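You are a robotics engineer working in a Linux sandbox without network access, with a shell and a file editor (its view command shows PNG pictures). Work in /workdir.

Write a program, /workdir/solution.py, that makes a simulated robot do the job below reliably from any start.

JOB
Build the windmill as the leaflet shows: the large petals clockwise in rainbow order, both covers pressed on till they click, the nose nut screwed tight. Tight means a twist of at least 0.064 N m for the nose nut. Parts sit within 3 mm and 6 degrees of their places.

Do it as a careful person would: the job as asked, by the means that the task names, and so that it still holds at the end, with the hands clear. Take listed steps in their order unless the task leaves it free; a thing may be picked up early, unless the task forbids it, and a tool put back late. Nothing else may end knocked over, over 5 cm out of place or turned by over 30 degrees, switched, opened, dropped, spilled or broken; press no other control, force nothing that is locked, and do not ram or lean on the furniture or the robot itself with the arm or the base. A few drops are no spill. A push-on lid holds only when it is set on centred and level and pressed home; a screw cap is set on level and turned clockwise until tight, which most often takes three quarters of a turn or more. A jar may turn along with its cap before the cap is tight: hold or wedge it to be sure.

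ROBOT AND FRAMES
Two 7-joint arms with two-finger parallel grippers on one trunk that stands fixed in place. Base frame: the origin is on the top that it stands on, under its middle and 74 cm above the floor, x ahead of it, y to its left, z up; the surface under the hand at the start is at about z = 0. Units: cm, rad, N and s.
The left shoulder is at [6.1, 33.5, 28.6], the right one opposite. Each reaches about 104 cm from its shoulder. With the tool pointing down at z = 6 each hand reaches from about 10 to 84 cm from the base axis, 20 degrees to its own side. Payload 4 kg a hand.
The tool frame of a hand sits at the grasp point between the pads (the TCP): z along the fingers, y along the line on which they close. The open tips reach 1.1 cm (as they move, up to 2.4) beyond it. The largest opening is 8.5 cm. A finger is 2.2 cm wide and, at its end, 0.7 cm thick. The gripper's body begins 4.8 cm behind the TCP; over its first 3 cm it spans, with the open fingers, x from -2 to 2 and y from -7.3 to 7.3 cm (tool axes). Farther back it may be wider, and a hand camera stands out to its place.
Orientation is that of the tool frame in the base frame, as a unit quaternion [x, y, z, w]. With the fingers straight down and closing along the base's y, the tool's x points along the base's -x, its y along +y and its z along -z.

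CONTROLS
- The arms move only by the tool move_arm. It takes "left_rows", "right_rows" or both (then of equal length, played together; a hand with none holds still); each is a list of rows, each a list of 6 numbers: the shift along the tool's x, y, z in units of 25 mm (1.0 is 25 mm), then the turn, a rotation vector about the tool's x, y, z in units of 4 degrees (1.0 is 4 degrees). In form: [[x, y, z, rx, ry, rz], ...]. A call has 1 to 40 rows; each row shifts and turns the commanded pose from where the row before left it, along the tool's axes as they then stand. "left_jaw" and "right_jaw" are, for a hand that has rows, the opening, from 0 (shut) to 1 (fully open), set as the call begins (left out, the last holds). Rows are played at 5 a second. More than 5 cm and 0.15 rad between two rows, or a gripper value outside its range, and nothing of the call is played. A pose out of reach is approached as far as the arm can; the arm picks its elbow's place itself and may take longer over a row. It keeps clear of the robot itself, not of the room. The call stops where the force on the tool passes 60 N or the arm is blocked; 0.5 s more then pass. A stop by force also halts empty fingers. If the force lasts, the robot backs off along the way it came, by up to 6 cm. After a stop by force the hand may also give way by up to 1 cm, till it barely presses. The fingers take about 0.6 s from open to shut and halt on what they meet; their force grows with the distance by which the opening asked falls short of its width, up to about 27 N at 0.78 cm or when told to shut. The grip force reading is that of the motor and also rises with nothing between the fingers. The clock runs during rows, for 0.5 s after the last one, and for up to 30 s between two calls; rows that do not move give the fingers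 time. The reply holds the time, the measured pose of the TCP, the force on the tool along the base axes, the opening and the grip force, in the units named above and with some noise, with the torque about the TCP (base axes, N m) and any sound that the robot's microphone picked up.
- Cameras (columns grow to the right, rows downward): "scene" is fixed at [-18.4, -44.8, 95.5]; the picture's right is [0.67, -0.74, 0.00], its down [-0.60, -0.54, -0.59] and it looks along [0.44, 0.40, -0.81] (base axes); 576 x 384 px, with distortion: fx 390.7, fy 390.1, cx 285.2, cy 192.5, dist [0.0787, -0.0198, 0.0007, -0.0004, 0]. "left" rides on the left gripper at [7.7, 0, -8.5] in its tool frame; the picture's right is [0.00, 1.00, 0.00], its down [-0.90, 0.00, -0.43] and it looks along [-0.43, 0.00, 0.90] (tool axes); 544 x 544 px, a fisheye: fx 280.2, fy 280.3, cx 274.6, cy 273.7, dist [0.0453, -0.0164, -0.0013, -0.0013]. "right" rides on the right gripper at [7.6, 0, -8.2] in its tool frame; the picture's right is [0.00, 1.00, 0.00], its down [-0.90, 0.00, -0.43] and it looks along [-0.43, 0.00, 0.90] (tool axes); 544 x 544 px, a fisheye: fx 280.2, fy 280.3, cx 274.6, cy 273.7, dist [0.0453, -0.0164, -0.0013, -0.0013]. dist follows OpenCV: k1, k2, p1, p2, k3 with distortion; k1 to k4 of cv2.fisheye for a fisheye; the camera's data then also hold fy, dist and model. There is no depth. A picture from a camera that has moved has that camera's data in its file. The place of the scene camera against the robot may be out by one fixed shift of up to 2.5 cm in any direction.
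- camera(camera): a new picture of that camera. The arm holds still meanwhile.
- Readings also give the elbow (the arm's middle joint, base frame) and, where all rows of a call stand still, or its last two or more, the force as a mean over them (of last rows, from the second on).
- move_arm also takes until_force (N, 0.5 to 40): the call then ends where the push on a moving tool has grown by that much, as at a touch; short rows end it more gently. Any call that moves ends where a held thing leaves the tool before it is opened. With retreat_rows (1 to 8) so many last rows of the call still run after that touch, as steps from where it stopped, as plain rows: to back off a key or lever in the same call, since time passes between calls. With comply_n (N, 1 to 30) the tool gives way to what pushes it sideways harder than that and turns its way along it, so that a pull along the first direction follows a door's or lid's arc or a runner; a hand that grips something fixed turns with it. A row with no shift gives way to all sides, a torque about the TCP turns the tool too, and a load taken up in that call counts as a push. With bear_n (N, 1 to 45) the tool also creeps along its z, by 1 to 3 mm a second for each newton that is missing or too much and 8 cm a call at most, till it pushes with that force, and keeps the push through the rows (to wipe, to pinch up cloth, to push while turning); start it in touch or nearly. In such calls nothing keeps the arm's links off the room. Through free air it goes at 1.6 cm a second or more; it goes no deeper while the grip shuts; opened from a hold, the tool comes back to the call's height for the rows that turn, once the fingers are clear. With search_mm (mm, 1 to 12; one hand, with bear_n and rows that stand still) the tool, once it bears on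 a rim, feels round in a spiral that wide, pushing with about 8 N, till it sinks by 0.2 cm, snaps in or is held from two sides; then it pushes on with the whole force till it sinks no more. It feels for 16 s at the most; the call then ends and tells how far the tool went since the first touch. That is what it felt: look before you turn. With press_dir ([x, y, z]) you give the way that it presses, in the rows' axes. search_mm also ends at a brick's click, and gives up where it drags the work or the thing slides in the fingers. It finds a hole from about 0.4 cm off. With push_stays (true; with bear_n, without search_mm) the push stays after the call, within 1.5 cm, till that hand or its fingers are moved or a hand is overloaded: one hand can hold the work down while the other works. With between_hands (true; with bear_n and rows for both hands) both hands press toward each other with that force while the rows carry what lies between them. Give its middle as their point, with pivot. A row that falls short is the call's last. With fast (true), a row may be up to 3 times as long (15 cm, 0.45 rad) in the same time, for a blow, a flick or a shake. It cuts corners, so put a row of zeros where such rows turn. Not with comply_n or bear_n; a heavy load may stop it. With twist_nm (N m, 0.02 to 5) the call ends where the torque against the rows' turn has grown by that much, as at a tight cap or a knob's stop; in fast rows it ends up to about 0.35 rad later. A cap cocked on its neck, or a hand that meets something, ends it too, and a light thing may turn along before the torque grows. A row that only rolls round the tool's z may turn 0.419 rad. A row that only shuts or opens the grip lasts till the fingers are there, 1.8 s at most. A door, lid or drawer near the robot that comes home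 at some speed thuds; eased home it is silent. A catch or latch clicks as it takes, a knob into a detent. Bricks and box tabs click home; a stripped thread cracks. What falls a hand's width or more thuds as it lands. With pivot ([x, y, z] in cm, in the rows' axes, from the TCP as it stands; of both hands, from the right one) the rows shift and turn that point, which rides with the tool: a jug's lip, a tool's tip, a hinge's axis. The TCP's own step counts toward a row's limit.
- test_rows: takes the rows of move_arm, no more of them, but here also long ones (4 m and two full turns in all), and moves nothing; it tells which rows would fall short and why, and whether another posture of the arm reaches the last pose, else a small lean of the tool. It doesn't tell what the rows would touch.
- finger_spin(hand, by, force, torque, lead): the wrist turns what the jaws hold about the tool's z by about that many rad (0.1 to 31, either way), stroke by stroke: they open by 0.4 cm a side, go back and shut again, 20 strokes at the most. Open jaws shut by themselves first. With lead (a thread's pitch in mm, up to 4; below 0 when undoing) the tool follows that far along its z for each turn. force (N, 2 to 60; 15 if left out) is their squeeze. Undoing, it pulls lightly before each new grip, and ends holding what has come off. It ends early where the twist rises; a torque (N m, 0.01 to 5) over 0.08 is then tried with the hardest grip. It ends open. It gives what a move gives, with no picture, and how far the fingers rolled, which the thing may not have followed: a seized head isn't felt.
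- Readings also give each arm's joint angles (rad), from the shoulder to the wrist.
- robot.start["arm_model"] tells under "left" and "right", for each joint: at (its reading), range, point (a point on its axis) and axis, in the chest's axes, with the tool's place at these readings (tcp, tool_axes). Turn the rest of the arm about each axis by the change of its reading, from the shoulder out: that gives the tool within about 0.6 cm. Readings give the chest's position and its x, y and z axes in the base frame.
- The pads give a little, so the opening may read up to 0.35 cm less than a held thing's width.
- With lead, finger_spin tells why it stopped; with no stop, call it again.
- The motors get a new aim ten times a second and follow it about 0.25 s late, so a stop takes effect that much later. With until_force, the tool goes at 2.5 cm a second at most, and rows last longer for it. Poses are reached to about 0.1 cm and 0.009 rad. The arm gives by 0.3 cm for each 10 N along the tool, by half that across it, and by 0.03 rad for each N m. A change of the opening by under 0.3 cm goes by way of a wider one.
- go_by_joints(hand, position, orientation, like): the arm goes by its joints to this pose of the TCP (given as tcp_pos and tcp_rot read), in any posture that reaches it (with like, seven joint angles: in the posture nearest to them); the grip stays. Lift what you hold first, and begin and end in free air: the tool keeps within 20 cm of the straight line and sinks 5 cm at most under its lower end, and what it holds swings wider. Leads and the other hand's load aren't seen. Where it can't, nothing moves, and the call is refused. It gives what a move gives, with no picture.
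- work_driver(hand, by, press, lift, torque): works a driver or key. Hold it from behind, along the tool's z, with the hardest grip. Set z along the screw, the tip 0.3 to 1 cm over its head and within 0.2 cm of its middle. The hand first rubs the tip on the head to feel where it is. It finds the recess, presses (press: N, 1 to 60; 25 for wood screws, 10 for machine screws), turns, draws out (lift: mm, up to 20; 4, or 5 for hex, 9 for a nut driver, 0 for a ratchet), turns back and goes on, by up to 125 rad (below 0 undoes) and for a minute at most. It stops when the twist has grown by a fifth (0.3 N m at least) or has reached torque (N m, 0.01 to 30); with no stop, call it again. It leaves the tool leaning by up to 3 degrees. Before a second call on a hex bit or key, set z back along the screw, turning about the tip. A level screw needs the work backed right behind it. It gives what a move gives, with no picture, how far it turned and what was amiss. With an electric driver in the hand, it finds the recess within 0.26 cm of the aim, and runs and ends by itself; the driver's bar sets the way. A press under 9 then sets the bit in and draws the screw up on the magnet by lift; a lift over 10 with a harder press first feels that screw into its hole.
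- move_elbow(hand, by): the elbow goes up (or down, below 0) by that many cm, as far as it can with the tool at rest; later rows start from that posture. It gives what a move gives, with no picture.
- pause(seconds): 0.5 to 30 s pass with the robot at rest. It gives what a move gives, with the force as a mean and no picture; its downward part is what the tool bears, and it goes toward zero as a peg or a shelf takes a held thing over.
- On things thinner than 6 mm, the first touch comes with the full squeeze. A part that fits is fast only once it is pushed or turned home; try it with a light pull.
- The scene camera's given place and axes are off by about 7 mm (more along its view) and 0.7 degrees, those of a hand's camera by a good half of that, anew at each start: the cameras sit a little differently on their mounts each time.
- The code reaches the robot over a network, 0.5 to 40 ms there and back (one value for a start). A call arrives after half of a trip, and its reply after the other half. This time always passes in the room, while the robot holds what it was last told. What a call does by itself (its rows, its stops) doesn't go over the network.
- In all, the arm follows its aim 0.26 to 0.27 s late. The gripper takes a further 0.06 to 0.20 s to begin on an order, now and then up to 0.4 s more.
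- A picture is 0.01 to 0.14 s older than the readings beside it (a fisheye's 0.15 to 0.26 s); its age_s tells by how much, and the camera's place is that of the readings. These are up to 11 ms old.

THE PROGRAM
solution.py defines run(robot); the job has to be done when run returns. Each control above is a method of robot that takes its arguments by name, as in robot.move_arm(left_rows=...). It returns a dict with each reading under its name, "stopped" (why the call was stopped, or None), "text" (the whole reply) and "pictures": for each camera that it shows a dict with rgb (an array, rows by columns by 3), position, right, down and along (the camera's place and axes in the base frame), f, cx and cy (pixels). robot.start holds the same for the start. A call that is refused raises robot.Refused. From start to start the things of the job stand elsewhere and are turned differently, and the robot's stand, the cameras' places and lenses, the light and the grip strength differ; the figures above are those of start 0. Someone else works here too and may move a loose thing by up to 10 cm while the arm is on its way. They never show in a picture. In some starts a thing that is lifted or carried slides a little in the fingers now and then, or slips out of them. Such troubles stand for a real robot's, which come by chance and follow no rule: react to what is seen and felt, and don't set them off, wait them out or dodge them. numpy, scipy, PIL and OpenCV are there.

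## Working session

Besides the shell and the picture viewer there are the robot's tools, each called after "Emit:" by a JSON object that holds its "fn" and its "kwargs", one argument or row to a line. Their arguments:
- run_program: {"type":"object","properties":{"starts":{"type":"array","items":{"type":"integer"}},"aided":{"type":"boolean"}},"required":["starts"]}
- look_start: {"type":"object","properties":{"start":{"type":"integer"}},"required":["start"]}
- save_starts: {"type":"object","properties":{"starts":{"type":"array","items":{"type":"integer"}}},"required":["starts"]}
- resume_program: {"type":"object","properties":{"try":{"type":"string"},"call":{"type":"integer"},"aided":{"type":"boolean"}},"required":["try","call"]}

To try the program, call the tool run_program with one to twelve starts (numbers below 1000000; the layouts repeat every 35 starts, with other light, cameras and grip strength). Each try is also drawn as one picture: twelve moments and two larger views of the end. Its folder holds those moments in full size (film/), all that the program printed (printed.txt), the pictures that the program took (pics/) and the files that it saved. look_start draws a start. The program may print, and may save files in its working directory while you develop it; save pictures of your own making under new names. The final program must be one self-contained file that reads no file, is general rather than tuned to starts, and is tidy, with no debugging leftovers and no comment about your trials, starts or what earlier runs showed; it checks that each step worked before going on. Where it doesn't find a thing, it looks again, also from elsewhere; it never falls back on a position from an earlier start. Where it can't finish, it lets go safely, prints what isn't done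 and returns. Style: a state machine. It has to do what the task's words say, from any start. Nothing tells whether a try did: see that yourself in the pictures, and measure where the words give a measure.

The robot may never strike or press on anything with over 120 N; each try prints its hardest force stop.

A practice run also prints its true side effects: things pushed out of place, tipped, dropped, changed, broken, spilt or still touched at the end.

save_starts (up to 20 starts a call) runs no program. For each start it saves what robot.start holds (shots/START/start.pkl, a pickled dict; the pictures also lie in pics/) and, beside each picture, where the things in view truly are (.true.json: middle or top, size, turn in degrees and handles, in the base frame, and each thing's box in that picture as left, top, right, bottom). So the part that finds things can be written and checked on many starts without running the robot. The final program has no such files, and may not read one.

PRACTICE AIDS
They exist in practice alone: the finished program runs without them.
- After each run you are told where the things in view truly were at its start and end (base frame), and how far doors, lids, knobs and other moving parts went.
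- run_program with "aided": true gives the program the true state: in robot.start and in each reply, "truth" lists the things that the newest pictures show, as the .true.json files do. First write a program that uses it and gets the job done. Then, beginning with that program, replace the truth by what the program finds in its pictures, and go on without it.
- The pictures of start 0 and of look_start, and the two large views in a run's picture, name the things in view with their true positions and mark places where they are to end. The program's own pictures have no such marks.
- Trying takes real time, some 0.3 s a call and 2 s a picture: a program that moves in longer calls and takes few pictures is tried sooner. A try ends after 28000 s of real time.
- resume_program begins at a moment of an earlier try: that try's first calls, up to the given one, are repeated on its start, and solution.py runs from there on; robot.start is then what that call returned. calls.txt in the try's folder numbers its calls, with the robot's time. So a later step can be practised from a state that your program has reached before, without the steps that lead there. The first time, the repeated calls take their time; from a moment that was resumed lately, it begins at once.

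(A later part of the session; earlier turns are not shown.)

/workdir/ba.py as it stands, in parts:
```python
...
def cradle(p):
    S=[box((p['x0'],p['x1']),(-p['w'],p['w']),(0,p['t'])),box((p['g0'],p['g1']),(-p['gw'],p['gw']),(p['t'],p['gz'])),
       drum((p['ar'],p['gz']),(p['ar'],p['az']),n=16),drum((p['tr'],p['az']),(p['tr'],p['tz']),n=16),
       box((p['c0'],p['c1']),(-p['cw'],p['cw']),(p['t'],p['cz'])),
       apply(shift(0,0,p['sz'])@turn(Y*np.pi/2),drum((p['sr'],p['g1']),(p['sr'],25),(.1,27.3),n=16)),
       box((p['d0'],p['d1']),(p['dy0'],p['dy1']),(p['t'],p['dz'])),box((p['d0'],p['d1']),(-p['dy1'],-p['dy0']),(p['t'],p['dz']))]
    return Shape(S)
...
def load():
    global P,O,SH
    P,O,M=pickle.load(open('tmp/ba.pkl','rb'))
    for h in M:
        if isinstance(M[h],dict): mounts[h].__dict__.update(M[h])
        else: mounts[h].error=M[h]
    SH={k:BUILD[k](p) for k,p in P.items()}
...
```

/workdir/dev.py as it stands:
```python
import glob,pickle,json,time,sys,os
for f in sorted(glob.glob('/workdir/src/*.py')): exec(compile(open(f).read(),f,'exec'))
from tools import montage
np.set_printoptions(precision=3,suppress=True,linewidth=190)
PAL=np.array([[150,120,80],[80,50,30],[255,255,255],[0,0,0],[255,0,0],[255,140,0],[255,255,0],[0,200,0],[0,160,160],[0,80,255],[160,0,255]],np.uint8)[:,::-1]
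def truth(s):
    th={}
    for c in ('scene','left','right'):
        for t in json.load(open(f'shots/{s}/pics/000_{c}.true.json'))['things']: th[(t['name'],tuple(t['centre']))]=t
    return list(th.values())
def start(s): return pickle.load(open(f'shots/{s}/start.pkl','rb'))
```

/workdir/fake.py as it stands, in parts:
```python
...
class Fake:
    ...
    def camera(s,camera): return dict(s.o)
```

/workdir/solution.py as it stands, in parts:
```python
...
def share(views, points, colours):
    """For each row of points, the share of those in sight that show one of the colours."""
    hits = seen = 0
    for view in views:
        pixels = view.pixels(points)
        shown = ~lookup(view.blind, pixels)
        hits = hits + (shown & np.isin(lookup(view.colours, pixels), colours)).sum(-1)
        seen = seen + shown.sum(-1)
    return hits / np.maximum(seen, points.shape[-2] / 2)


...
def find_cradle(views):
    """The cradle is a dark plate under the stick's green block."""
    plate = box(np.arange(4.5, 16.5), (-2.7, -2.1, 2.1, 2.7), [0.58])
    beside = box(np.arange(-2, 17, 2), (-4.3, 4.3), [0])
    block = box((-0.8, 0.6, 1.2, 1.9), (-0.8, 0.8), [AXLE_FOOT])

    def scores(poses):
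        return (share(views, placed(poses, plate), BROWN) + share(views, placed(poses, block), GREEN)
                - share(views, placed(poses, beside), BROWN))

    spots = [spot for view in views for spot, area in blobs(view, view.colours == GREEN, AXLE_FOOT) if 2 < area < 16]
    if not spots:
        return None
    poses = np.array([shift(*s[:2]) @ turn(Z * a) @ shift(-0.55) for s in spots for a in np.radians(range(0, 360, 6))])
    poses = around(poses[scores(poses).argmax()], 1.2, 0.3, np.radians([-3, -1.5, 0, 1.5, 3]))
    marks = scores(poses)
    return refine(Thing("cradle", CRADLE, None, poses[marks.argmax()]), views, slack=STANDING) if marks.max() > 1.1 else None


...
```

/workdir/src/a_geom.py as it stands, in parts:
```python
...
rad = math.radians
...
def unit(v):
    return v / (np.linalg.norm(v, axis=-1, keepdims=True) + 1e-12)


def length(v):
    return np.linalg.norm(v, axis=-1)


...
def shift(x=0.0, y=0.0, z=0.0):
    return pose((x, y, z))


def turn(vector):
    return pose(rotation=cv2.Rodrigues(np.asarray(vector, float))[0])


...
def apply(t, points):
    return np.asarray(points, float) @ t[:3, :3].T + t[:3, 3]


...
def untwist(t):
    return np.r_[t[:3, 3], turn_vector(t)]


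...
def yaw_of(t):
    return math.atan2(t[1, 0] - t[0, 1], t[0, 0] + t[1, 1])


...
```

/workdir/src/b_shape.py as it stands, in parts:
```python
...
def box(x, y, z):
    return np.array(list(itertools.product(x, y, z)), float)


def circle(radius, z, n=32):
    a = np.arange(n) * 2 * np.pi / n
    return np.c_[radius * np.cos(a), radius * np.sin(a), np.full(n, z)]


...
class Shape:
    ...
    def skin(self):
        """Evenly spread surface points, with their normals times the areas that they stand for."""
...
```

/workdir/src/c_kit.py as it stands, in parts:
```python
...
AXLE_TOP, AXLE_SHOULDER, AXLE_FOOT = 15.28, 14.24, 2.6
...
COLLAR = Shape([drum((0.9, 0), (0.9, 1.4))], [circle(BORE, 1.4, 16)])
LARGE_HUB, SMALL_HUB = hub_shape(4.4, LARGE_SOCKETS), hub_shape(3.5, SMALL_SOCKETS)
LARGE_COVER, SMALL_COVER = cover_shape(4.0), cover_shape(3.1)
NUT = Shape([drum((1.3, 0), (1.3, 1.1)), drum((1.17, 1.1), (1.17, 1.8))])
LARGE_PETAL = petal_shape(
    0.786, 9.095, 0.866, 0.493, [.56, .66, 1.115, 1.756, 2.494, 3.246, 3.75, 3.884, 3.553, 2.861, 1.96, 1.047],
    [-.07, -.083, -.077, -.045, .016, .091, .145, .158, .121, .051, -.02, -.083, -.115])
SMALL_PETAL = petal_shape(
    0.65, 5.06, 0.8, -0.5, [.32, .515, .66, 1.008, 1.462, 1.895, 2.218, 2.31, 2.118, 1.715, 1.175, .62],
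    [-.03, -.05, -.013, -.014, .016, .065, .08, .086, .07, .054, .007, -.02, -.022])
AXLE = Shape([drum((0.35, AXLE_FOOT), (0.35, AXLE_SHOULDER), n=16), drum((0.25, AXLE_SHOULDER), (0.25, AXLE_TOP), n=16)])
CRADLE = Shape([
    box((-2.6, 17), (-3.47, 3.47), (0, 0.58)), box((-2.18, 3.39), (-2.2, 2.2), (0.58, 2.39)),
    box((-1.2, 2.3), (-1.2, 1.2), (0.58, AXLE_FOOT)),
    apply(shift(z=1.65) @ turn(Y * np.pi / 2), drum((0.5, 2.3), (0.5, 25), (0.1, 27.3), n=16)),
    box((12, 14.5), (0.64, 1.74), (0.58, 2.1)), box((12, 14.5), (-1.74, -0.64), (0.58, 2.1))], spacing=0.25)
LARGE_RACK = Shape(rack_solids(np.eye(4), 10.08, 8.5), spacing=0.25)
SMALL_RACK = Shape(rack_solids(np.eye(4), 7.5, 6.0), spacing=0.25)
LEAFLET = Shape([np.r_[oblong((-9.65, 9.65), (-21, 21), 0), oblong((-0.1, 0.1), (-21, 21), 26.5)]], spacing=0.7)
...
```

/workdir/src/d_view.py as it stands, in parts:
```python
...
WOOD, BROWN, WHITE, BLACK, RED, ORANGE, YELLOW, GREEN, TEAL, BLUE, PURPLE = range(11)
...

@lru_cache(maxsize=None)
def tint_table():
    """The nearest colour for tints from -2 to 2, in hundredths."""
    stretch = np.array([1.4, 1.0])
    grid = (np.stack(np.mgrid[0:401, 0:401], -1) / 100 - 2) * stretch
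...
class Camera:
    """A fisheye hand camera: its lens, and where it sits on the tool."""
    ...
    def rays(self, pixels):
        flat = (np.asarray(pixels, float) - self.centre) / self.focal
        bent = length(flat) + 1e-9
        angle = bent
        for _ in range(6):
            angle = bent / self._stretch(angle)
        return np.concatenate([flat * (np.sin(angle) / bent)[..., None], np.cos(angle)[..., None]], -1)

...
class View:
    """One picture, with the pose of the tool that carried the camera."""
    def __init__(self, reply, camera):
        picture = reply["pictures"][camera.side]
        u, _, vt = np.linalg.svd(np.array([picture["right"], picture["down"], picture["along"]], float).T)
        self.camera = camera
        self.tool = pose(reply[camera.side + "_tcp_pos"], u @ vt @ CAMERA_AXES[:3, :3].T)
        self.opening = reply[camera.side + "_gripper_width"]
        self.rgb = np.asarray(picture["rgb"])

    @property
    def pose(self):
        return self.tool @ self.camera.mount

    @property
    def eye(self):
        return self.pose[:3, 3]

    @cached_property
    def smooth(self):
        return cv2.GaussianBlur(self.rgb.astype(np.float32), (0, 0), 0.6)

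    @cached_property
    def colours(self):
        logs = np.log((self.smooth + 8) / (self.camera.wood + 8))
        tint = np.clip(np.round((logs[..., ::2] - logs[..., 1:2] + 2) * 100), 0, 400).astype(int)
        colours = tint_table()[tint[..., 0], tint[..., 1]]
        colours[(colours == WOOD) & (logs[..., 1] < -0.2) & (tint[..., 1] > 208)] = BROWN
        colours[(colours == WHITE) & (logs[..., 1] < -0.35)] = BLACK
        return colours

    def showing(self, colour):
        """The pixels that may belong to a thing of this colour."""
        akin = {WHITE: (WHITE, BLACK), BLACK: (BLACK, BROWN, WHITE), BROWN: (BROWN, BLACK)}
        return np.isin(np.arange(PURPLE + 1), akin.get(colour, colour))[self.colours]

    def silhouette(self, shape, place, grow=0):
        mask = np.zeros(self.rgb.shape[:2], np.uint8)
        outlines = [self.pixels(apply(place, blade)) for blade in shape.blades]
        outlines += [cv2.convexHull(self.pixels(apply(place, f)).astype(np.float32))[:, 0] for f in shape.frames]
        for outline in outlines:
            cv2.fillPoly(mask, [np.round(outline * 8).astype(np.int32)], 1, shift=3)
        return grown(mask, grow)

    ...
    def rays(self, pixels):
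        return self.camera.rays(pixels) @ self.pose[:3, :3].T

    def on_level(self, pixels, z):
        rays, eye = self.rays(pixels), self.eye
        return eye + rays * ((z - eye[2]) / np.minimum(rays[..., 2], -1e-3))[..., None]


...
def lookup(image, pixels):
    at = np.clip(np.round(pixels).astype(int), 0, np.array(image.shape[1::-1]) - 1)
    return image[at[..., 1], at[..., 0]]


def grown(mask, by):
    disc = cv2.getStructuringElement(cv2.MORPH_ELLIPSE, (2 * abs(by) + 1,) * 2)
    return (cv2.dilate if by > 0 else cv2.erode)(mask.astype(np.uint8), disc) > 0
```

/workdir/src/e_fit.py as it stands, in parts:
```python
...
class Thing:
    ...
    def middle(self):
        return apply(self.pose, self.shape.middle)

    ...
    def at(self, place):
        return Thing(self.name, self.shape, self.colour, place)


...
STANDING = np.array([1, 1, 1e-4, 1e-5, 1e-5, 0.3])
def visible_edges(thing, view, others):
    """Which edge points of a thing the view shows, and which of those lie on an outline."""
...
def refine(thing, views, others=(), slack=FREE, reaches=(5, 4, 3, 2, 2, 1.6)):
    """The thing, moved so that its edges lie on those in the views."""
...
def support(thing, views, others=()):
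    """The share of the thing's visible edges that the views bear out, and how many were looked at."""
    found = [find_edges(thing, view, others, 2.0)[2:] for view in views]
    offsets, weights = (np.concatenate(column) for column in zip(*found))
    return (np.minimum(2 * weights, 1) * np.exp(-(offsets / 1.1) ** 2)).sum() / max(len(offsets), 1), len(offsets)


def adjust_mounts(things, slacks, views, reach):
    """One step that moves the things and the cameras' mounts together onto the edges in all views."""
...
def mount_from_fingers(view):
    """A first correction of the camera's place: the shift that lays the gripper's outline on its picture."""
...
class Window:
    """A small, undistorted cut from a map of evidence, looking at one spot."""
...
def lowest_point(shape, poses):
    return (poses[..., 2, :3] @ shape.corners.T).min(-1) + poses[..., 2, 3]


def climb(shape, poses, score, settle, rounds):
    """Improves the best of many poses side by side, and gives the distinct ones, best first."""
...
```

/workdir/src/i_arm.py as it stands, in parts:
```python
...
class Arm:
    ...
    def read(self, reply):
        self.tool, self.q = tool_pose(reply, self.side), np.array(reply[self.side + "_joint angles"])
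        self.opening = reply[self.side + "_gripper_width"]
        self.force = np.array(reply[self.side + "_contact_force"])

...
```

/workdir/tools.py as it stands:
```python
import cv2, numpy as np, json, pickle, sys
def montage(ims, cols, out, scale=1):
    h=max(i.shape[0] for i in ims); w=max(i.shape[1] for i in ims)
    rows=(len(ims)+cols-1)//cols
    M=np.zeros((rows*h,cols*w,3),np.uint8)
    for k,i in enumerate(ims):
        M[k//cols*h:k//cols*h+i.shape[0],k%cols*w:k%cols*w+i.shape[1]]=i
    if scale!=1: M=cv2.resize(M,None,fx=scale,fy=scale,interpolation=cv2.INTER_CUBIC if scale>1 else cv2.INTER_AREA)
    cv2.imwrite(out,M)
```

```bash
cd /workdir && cat > src/f_find.py <<'E'


# ----------------------------------------------------------------------------------------------
# Finding the things on the table
# ----------------------------------------------------------------------------------------------

def share(views, points, colours):
    """For each row of points, the share of those in sight that show one of the colours."""
    hits = seen = 0
    for view in views:
        pixels = view.pixels(points)
        shown = ~lookup(view.blind, pixels)
        hits = hits + (shown & np.isin(lookup(view.colours, pixels), colours)).sum(-1)
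        seen = seen + shown.sum(-1)
    return hits / np.maximum(seen, points.shape[-2] / 2)


def placed(poses, points):
    return points @ np.swapaxes(poses[:, :3, :3], 1, 2) + poses[:, None, :3, 3]


def around(place, span, turns):
    steps = np.linspace(-span, span, 9)
    return np.array([place @ shift(x, y) @ turn(Z * rad(a)) for x in steps for y in steps for a in turns])


def patches(mask):
    """The middles and sizes of a mask's patches."""
    stats, centres = cv2.connectedComponentsWithStats(mask.astype(np.uint8))[2:]
    return zip(centres[1:], stats[1:, cv2.CC_STAT_AREA])


def find_cradle(views):
    """The cradle is a dark plate under the stick's green block."""
    plate = box(np.arange(4.5, 16.5), (-2.7, -2.1, 2.1, 2.7), [0.58])
    beside = box(np.arange(-2, 17, 2), (-4.3, 4.3), [0])
    block = box((-0.8, 0.6, 1.2, 1.9), (-0.8, 0.8), [AXLE_FOOT])

    def scores(poses):
        return (share(views, placed(poses, plate), BROWN) + share(views, placed(poses, block), GREEN)
                - share(views, placed(poses, beside), BROWN))

    spots = []
    for view in views:
        for pixel, size in patches(grown(grown((view.colours == GREEN) & ~view.blind, -1), 1)):
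            spot, right, down = view.on_level(pixel + np.array([[0, 0], [1, 0], [0, 1]]), AXLE_FOOT)
            if view.rays(pixel)[2] < -0.4 and 2 < size * length(np.cross(right - spot, down - spot)) < 16:
                spots.append(spot)
    if not spots:
        return None
    poses = np.array([shift(*s[:2]) @ turn(Z * rad(a)) @ shift(-0.55) for s in spots for a in range(0, 360, 6)])
    poses = around(poses[scores(poses).argmax()], 1.2, (-3, -1.5, 0, 1.5, 3))
    marks = scores(poses)
    if marks.max() < 1.1:
        return None
    return refine(Thing("cradle", CRADLE, None, poses[marks.argmax()]), views, slack=STANDING)


def find_leaflet(views, cradle):
    """The leaflet stands behind the cradle, to the left: it is where the wood ends."""
    foot = np.r_[box([-9.65], np.arange(-21, 22, 3), [0]), box(np.arange(-8, 0, 1.5), (-21, 21), [0])]
    out = np.where(foot[:, :1] < -9, -X, np.sign(foot[:, 1:2]) * Y)
    place = cradle.pose @ shift(30, 29)
    for span in (8, 2.4, 0.8):
        poses = around(place, span, np.linspace(-span, span, 5) * 1.5)
        outside, inside = (share(views, placed(poses, foot + k * span * out), (WOOD, BROWN)) for k in (0.3, -0.3))
        place = poses[(outside - inside).argmax()]
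    return refine(Thing("leaflet", LEAFLET, None, place), views, slack=STANDING)


def find_racks(views, cradle):
    """The three low racks stand beside the cradle."""
    racks = []
    for shape, place in ((LARGE_RACK, shift(-0.5, 19)), (LARGE_RACK, shift(-0.5, -19)),
                         (SMALL_RACK, shift(14.5, -17) @ turn(Z * np.pi / 2))):
        poses = around(cradle.pose @ place, 1.6, (-2, 0, 2))
        marks = share(views, placed(poses, shape.skin[0]), BROWN)
        racks.append(refine(Thing("rack", shape, BROWN, poses[marks.argmax()]), views, slack=STANDING))
    return racks


class Table:
    """The table as the views show it together, cell by cell, a little above its top."""

    CELL, LEVEL = 0.4, 0.9

    def __init__(self, views, low, high, known):
        self.low = np.asarray(low)[:2]
        counts = ((np.asarray(high)[:2] - self.low) / self.CELL).astype(int)
        cells = self.spot(np.stack(np.meshgrid(*map(np.arange, counts)), -1))
        self.votes = np.zeros(cells.shape[:2] + (PURPLE + 1,))
        for view in views:
            pixels, sight = view.pixels(cells), view.eye - cells
            weight = ~lookup(view.blind | view.covered(known), pixels) * unit(sight)[..., 2] ** 2 / length(sight)
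            self.votes += weight[..., None] * np.eye(PURPLE + 1)[lookup(view.colours, pixels)]
        self.votes /= self.votes.sum(-1, keepdims=True) + 0.002

    def spot(self, cell):
        return np.concatenate([self.low + cell * self.CELL, np.full_like(cell[..., :1], self.LEVEL, float)], -1)

    def spots(self, thing):
        """Where a patch of about the right size has the thing's colour."""
        area = length(thing.shape.skin[1]).sum() / 4
        mask = self.votes[..., np.atleast_1d(AKIN.get(thing.colour, thing.colour))].sum(-1) > 0.5
        return [self.spot(middle) for middle, size in patches(mask) if 0.12 < size * self.CELL ** 2 / area < 4]


def clearest(views, spot, known, count):
    """The views that show a spot best, from different sides."""
    around_it = spot + circle(2.0, 0, 8)
    marks = np.array([(~lookup(v.blind | v.covered(known), v.pixels(around_it))).mean() ** 2
                      * unit(v.eye - spot)[2] ** 0.5 / length(v.eye - spot) for v in views])
    sights, chosen = np.array([unit(v.eye - spot) for v in views]), []
    while len(chosen) < count and marks.max() > 0.002:
        chosen.append(views[marks.argmax()])
        marks *= np.clip(length(sights - sights[marks.argmax()]) / 0.35, 0, 1)
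    return chosen


def search(thing, spot, views, known):
    """The pose near a spot that explains the views best, as (mark from 0 to 1, thing)."""
    shape, random = thing.shape, np.random.default_rng(3)
    windows = []
    for view in views:
        evidence = np.where(view.showing(thing.colour), 1.0, np.where(view.colours == WOOD, -1.0, -0.6))
        taken = view.covered([k for k in known if k.colour == thing.colour])
        windows.append(Window(view, np.where(view.blind | taken, -0.05, evidence).astype(np.float32), spot,
                              1.5 * shape.radius + 2))

    def score(poses):
        return sum(w.scores(shape, poses) for w in windows) * (1 - 0.02 * lowest_point(shape, poses))

    def settle(poses, ceiling=2.6):
        lowest = lowest_point(shape, poses)
        poses[:, 2, 3] += np.clip(lowest, 0, ceiling) - lowest
        return poses

    turns = [turn(Z * rad(a))[:3, :3] @ rest for rest in shape.rests for a in range(0, 360, 12)]
    turns = np.r_[turns * (1500 // len(turns)), Rotation.random(1000, random).as_matrix()]
    poses = np.array([pose(spot - r @ shape.middle, r) for r in turns])
    poses[:, :2, 3] += random.normal(size=(len(poses), 2)) * (0.2 + 0.1 * shape.radius)
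    poses = climb(shape, settle(poses, 0), score, settle, [(120, 10, 1), (60, 15, 1), (40, 20, 0.6), (25, 25, 0.4), (20, 25, 0.2)])
    near = [k for k in known if length(k.middle - spot) < k.shape.radius + shape.radius + 8]
    fits = [refine(thing.at(p), views, near) for p in poses[:3]]
    return max(((support(f, views, near)[0], f) for f in fits), key=lambda pair: pair[0])
E
python3 - <<'E'
p='/workdir/src/d_view.py'; s=open(p).read()
s=s.replace('''        akin = {WHITE: (WHITE, BLACK), BLACK: (BLACK, BROWN, WHITE), BROWN: (BROWN, BLACK)}
        return np.isin(np.arange(PURPLE + 1), akin.get(colour, colour))[self.colours]
''','''        return np.isin(np.arange(PURPLE + 1), AKIN.get(colour, colour))[self.colours]
''')
s=s.replace('''

@lru_cache(maxsize=None)
def tint_table''','''AKIN = {WHITE: (WHITE, BLACK), BLACK: (BLACK, BROWN, WHITE), BROWN: (BROWN, BLACK)}


@lru_cache(maxsize=None)
def tint_table''')
s=s.replace('''        self.rgb = np.asarray(picture["rgb"])

''','''        self.rgb = np.asarray(picture["rgb"])
        self.masks = {}

''')
s=s.replace('''    @cached_property
    def blind(self):''','''    def covered(self, things):
        """The pixels that these things take up."""
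        mask = np.zeros(self.rgb.shape[:2], bool)
        for thing in things:
            key = thing.shape, thing.pose.round(1).tobytes()
            if key not in self.masks:
                self.masks[key] = self.silhouette(thing.shape, thing.pose, 1)
            mask |= self.masks[key]
        return mask

    @cached_property
    def blind(self):''')
open(p,'w').write(s)
E
cat >> dev.py <<'E'
def survey(path):
    log=pickle.load(open(path,'rb'))
    cams={s:Camera(log[0],s) for s in('left','right')}
    first=[View(log[0],cams[s]) for s in cams]
    for v in first: mount_from_fingers(v)
    return first,[View(e,cams[next(iter(e['pictures']))]) for e in log[1:]]
def draw(v,things,spot=None,half=None,zoom=2,gain=1.4):
    im=cv2.resize(np.clip(v.rgb[...,::-1]*gain,0,255).astype(np.uint8),None,fx=zoom,fy=zoom,interpolation=cv2.INTER_CUBIC)
    for t in things:
        ch,_=visible_edges(t,v,[o for o in things if o is not t])
        for p in v.pixels(apply(t.pose,t.shape.points[ch])): cv2.circle(im,tuple(np.round((p+.5)*zoom-.5).astype(int)),0,(255,0,255) if t.colour in(GREEN,YELLOW,WHITE,TEAL) else (0,255,0))
    if spot is not None:
        c=np.clip((v.pixels(np.array(spot,float))*zoom).astype(int),half,544*zoom-half); im=im[c[1]-half:c[1]+half,c[0]-half:c[0]+half]
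    return im
def zyx(T): return np.degrees(Rotation.from_matrix(T[:3,:3]).as_euler('ZYX')).round(0)
E
cat > tmp/t3.py <<'E'
exec(open('dev.py').read())
for sh in (LARGE_PETAL,SMALL_PETAL,NUT,COLLAR,LARGE_HUB,LARGE_COVER): print(len(sh.rests),[tuple(zyx(pose(rotation=r))[1:]) for r in sh.rests][:10] if sh.blades else '')
for s in (0,1,3,16):
    t0=time.time()
    first,views=survey(f'runs/008_start{s}/log.pkl'); views=first+views
    c=refine(find_cradle(first),views,slack=STANDING); lf=find_leaflet(views,c); racks=find_racks(views,c)
    print(s,c.pose[:2,3],[( (t.pose[:2,3]-c.pose[:2,3]).round(2),round(np.degrees(yaw_of(t.pose)),1),round(support(t,views)[0],2)) for t in [lf]+racks],time.time()-t0)
    if s==0: montage([draw(v,[c,lf]+racks) for v in views[2:6]],2,'tmp/m.png',0.75)
E
python3 tmp/t3.py 2>&1 | sed 's/np.float64//g;s/array//g'
```

```text
<sys>:0: UserWarning: Gimbal lock detected. Setting third angle to zero since it is not possible to uniquely determine all angles.
6 [((-90.0), (0.0)), ((-52.0), (0.0)), ((-25.0), (-115.0)), ((-23.0), (90.0)), ((5.0), (152.0)), ((10.0), (-42.0))]
7 [((-90.0), (0.0)), ((-52.0), (0.0)), ((-19.0), (-90.0)), ((-15.0), (147.0)), ((-14.0), (82.0)), ((0.0), (-168.0)), ((0.0), (-132.0))]
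34 
34 
20 
82 
0 [34.065 -3.   ] [(([29.44, 31.15]), (-3.0), (0.43)), (([-0.6 , 19.02]), (-0.2), (0.38)), (([ -0.61, -19.04]), (-0.5), (0.25)), (([ 14.52, -17.33]), (91.5), (0.31))] 3.5509347915649414
1 [33.948 -7.991] [(([30.29, 28.81]), (1.2), (0.53)), (([-0.39, 18.99]), (0.1), (0.44)), (([ -0.51, -19.08]), (-0.8), (0.44)), (([ 14.35, -17.  ]), (90.1), (0.39))] 2.673586845397949
3 [28.994 21.899] [(([29.33, 25.82]), (0.6), (0.48)), (([-0.47, 19.22]), (-0.0), (0.41)), (([ -0.39, -18.87]), (1.3), (0.34)), (([ 14.48, -17.04]), (90.8), (0.35))] 2.969268321990967
16 [34.064 16.877] [(([30.12, 25.74]), (3.6), (0.42)), (([-0.45, 19.  ]), (0.0), (0.35)), (([ -0.51, -18.94]), (-0.2), (0.34)), (([ 14.41, -16.71]), (90.7), (0.37))] 2.87363338470459
```

View /workdir/tmp/m.png

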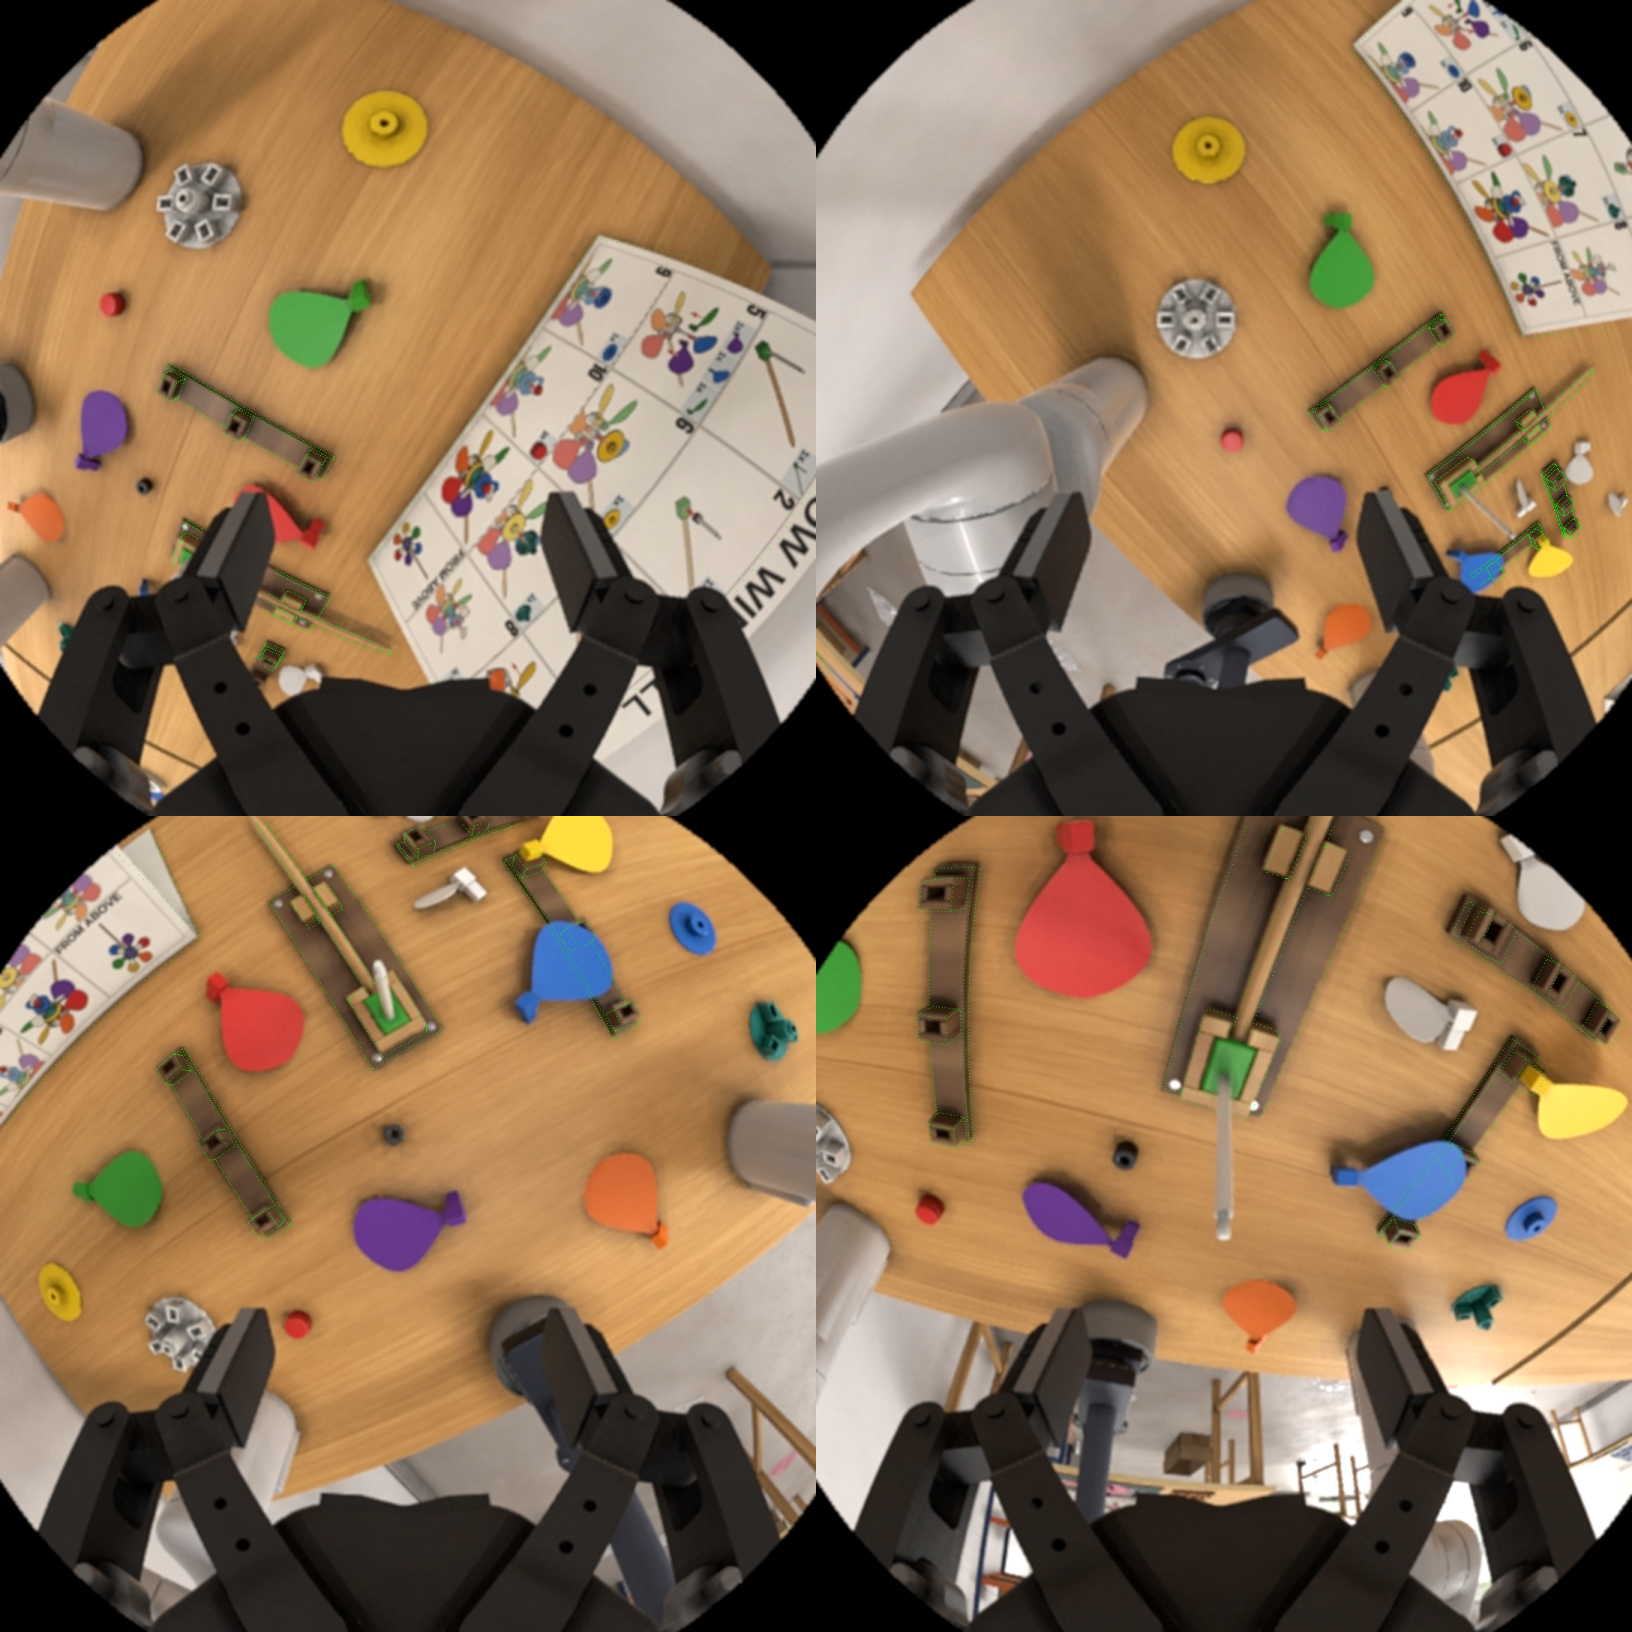

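```bash
cd /workdir && cat > tmp/t4.py <<'E'
exec(open('dev.py').read())
KIT=[Thing('collar',COLLAR,BLACK),Thing('large hub',LARGE_HUB,WHITE)]+[Thing(n+' petal',LARGE_PETAL,c) for n,c in zip('red orange yellow green blue purple'.split(),(RED,ORANGE,YELLOW,GREEN,BLUE,PURPLE))]+[Thing('large cover',LARGE_COVER,YELLOW),Thing('small hub',SMALL_HUB,TEAL),Thing('small petal',SMALL_PETAL,WHITE),Thing('small cover',SMALL_COVER,BLUE),Thing('nut',NUT,RED)]
for s in map(int,sys.argv[1:]):
    t0=time.time()
    first,views=survey(f'runs/008_start{s}/log.pkl'); views=first+views
    c=refine(find_cradle(first),views,slack=STANDING); lf=find_leaflet(views,c); racks=find_racks(views,c)
    ax=Thing('axle',AXLE,None,c.pose)
    fix=[c,ax,lf]+racks
    for reach in (5,4,3,3,2,2): adjust_mounts(fix,[STANDING]*6,views,reach)
    print(s,[untwist(v.camera.mount) for v in first],c.pose[:3,3],ax.pose[:3,3],time.time()-t0)
    A=c.pose[:3,3]
    table=Table(views,A-[40,61,0],A+[41,62,0],[lf]); print(time.time()-t0)
    cv2.imwrite(f'tmp/tab{s}.png',cv2.resize(np.rot90(PAL[table.votes.argmax(-1)],1)[:,::-1],None,fx=3,fy=3,interpolation=cv2.INTER_NEAREST))
    tr=truth(s)
    for k in KIT:
        for sp in table.spots(k):
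            t1=time.time(); vs=clearest(views,sp,[lf],3)
            if len(vs)<2: continue
            m,f=search(k,sp,vs,fix)
            t=min(tr,key=lambda t:length(np.array(t['centre'])-f.middle))
            print('  %-12s'%k.name,sp[:2].round(0),'mark %.2f'%m,f.middle.round(1),zyx(f.pose),'low %.2f'%lowest_point(f.shape,f.pose),'|',t['name'],(np.array(t['centre'])-f.middle).round(1),t['yaw'],t['tilt'],'%.1fs'%(time.time()-t1))
E
python3 tmp/t4.py 0 2>&1 | sed 's/np.float64//g;s/array//g'
```

```text
0 [([ 8.295,  0.13 , -8.799, -0.354, -0.35 ,  1.543]), ([ 7.941, -0.6  , -9.463, -0.354, -0.346,  1.536])] [34.018 -3.028 -0.   ] [34.001 -3.025 -0.   ] 5.64479660987854
5.903058290481567
  collar       [ 15. -38.] mark 0.15 [ 14.9 -38.    1.4] [176.  27.  87.] low 0.48 | small hub [ 1.2 -3.2  0.6] -1.0 0 0.3s
  collar       [ 33. -35.] mark 0.08 [ 32.2 -34.8   1.5] [ 31.  85. 131.] low 0.61 | small hub cover [-2.3 -1.9 -0.7] -118.0 0 0.3s
  collar       [ 60. -32.] mark 0.63 [ 61.3 -32.9   0.5] [-155.   -3.  178.] low -0.21 | small petal [-2.2  1.4  0.9] 138.0 81 0.3s
  collar       [ 26. -22.] mark 0.66 [ 25.  -22.6   0.9] [-56.  25. -34.] low -0.18 | large petal [5.4 4.6 1.4] -74.0 27 0.3s
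  collar       [ 33. -17.] mark 0.21 [ 34.1 -17.4   1. ] [96. 46. 80.] low 0.03 | large petal [-3.7 -0.6  1.3] -74.0 27 0.3s
  collar       [ 42. -14.] mark 0.51 [ 42.6 -15.7   1.1] [ 156.  -18. -156.] low 0.00 | small petal [-1.   2.2  0.3] 106.0 81 0.4s
  collar       [ 29. -15.] mark 0.19 [ 28.5 -15.6   0.7] [-94. -45. -86.] low -0.18 | large petal [ 1.9 -2.4  1.6] -74.0 27 0.4s
  collar       [ 28. -14.] mark 0.19 [ 28.7 -13.7   1.2] [-68. -75. -92.] low 0.28 | large petal [ 1.7 -4.3  1.1] -74.0 27 0.3s
  collar       [19.  3.] mark 0.34 [18.3  1.9  1.5] [ 29.  -6. 115.] low 0.38 | large petal [-0.8  3.2 -0.3] 80.0 38 0.3s
  collar       [25.  2.] mark 0.55 [25.   1.9  0.6] [62.  0. 21.] low -0.33 | axle collar [ 0.2 -0.   0.1] 125.0 0 0.3s
  collar       [20.  9.] mark 0.18 [20.7  8.3  1.5] [-71.   4.  78.] low 0.50 | large petal [-3.2 -3.2 -0.3] 80.0 38 0.3s
  collar       [43. 16.] mark 0.40 [42.2 15.7  1.9] [-11. -55. 155.] low 0.82 | large petal [-1.  -8.2 -0.7] -170.0 39 0.3s
  large hub    [  2. -33.] mark 0.12 [  4.2 -33.6   2.8] [-123.  -44.  142.] low -0.46 | small hub [11.9 -7.6 -0.8] -1.0 0 0.6s
  large hub    [ 60. -32.] mark 0.15 [ 58.2 -32.8   4. ] [  87.   46. -130.] low 0.34 | small petal [ 0.9  1.3 -2.6] 138.0 81 0.6s
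  large hub    [ 54. -16.] mark 0.13 [ 51.9 -16.7   2.2] [ 154.  -33. -158.] low -0.21 | small petal [ 2.   0.4 -0.8] -124.0 81 0.6s
  large hub    [ 42. -14.] mark 0.08 [ 42.9 -14.3   4.1] [-103.  -73.  -85.] low -0.31 | small petal [-1.3  0.8 -2.7] 106.0 81 0.7s
  large hub    [-1.  0.] mark 0.16 [-1.2 -1.   3.1] [180. -12.   2.] low 0.21 | large petal [  9.6 -13.9  -1.9] 14.0 38 0.8s
  large hub    [ 2. 34.] mark 0.16 [ 1.4 32.9  2.8] [  72.   47. -140.] low -0.57 | nose nut [ 12.9 -12.8  -1.9] 147.0 0 0.6s
  large hub    [20. 33.] mark 0.62 [19.6 33.6  2.3] [142.   3.  -2.] low -0.03 | large hub [ 0.1  0.  -0.3] 82.0 0 0.7s
  red petal    [40.  7.] mark 0.89 [41.2  7.5  1.2] [-170.   12.  -37.] low -0.00 | large petal [0. 0. 0.] -170.0 39 0.5s
  red petal    [14. 20.] mark 0.17 [15.3 19.   5.5] [-43. -67.  28.] low -0.02 | nose nut [-1.   1.1 -4.6] 147.0 0 0.4s
  orange petal [  9. -15.] mark 0.91 [  8.4 -15.    1.2] [ 14.  12. -37.] low 0.04 | large petal [0.  0.1 0. ] 14.0 38 0.4s
  yellow petal [ 42. -28.] mark 0.94 [ 41.9 -26.7   2.9] [-91.   3.  -0.] low 0.80 | large petal [-0.   0.1  0. ] -90.0 3 0.4s
  yellow petal [33. 48.] mark 0.30 [33.8 47.9  0.8] [-177.    5.  149.] low 0.06 | large hub cover [-1.2  0.2 -0. ] 79.0 0 0.4s
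  green petal  [35. -3.] mark 0.14 [34.6 -2.4  5.2] [113. -68.  33.] low -0.30 | axle collar [-9.4  4.3 -4.5] 125.0 0 0.4s
  green petal  [36. 28.] mark 0.82 [36.2 29.1  1.1] [-125.   13.  -36.] low -0.09 | large petal [-0.  -0.   0.1] -125.0 38 0.3s
  blue petal   [ 30. -37.] mark 0.20 [ 30.6 -36.2   3.8] [-163.   42.  160.] low 0.09 | small hub cover [-0.7 -0.5 -3. ] -118.0 0 0.4s
  blue petal   [ 31. -19.] mark 0.86 [ 30.4 -18.1   2.3] [-75.  -1. -28.] low 0.09 | large petal [-0.   0.1 -0. ] -74.0 27 0.4s
  purple petal [17.  6.] mark 0.84 [17.5  5.1  1.1] [ 79.  12. -37.] low -0.03 | large petal [ 0.  -0.   0.1] 80.0 38 0.6s
Traceback (most recent call last):
  File "/workdir/tmp/t4.py", line 19, in <module>
    m,f=search(k,sp,vs,fix)
        ~~~~~~^^^^^^^^^^^^^
  File "/workdir/src/f_find.py", line 139, in search
    turns = np.r_[turns * (1500 // len(turns)), Rotation.random(1000, random).as_matrix()]
            ~~~~~^^^^^^^^^^^^^^^^^^^^^^^^^^^^^^^^^^^^^^^^^^^^^^^^^^^^^^^^^^^^^^^^^^^^^^^^^
ValueError: all the input s must have same number of dimensions, but the  at index 0 has 1 dimension(s) and the  at index 1 has 3 dimension(s)
```

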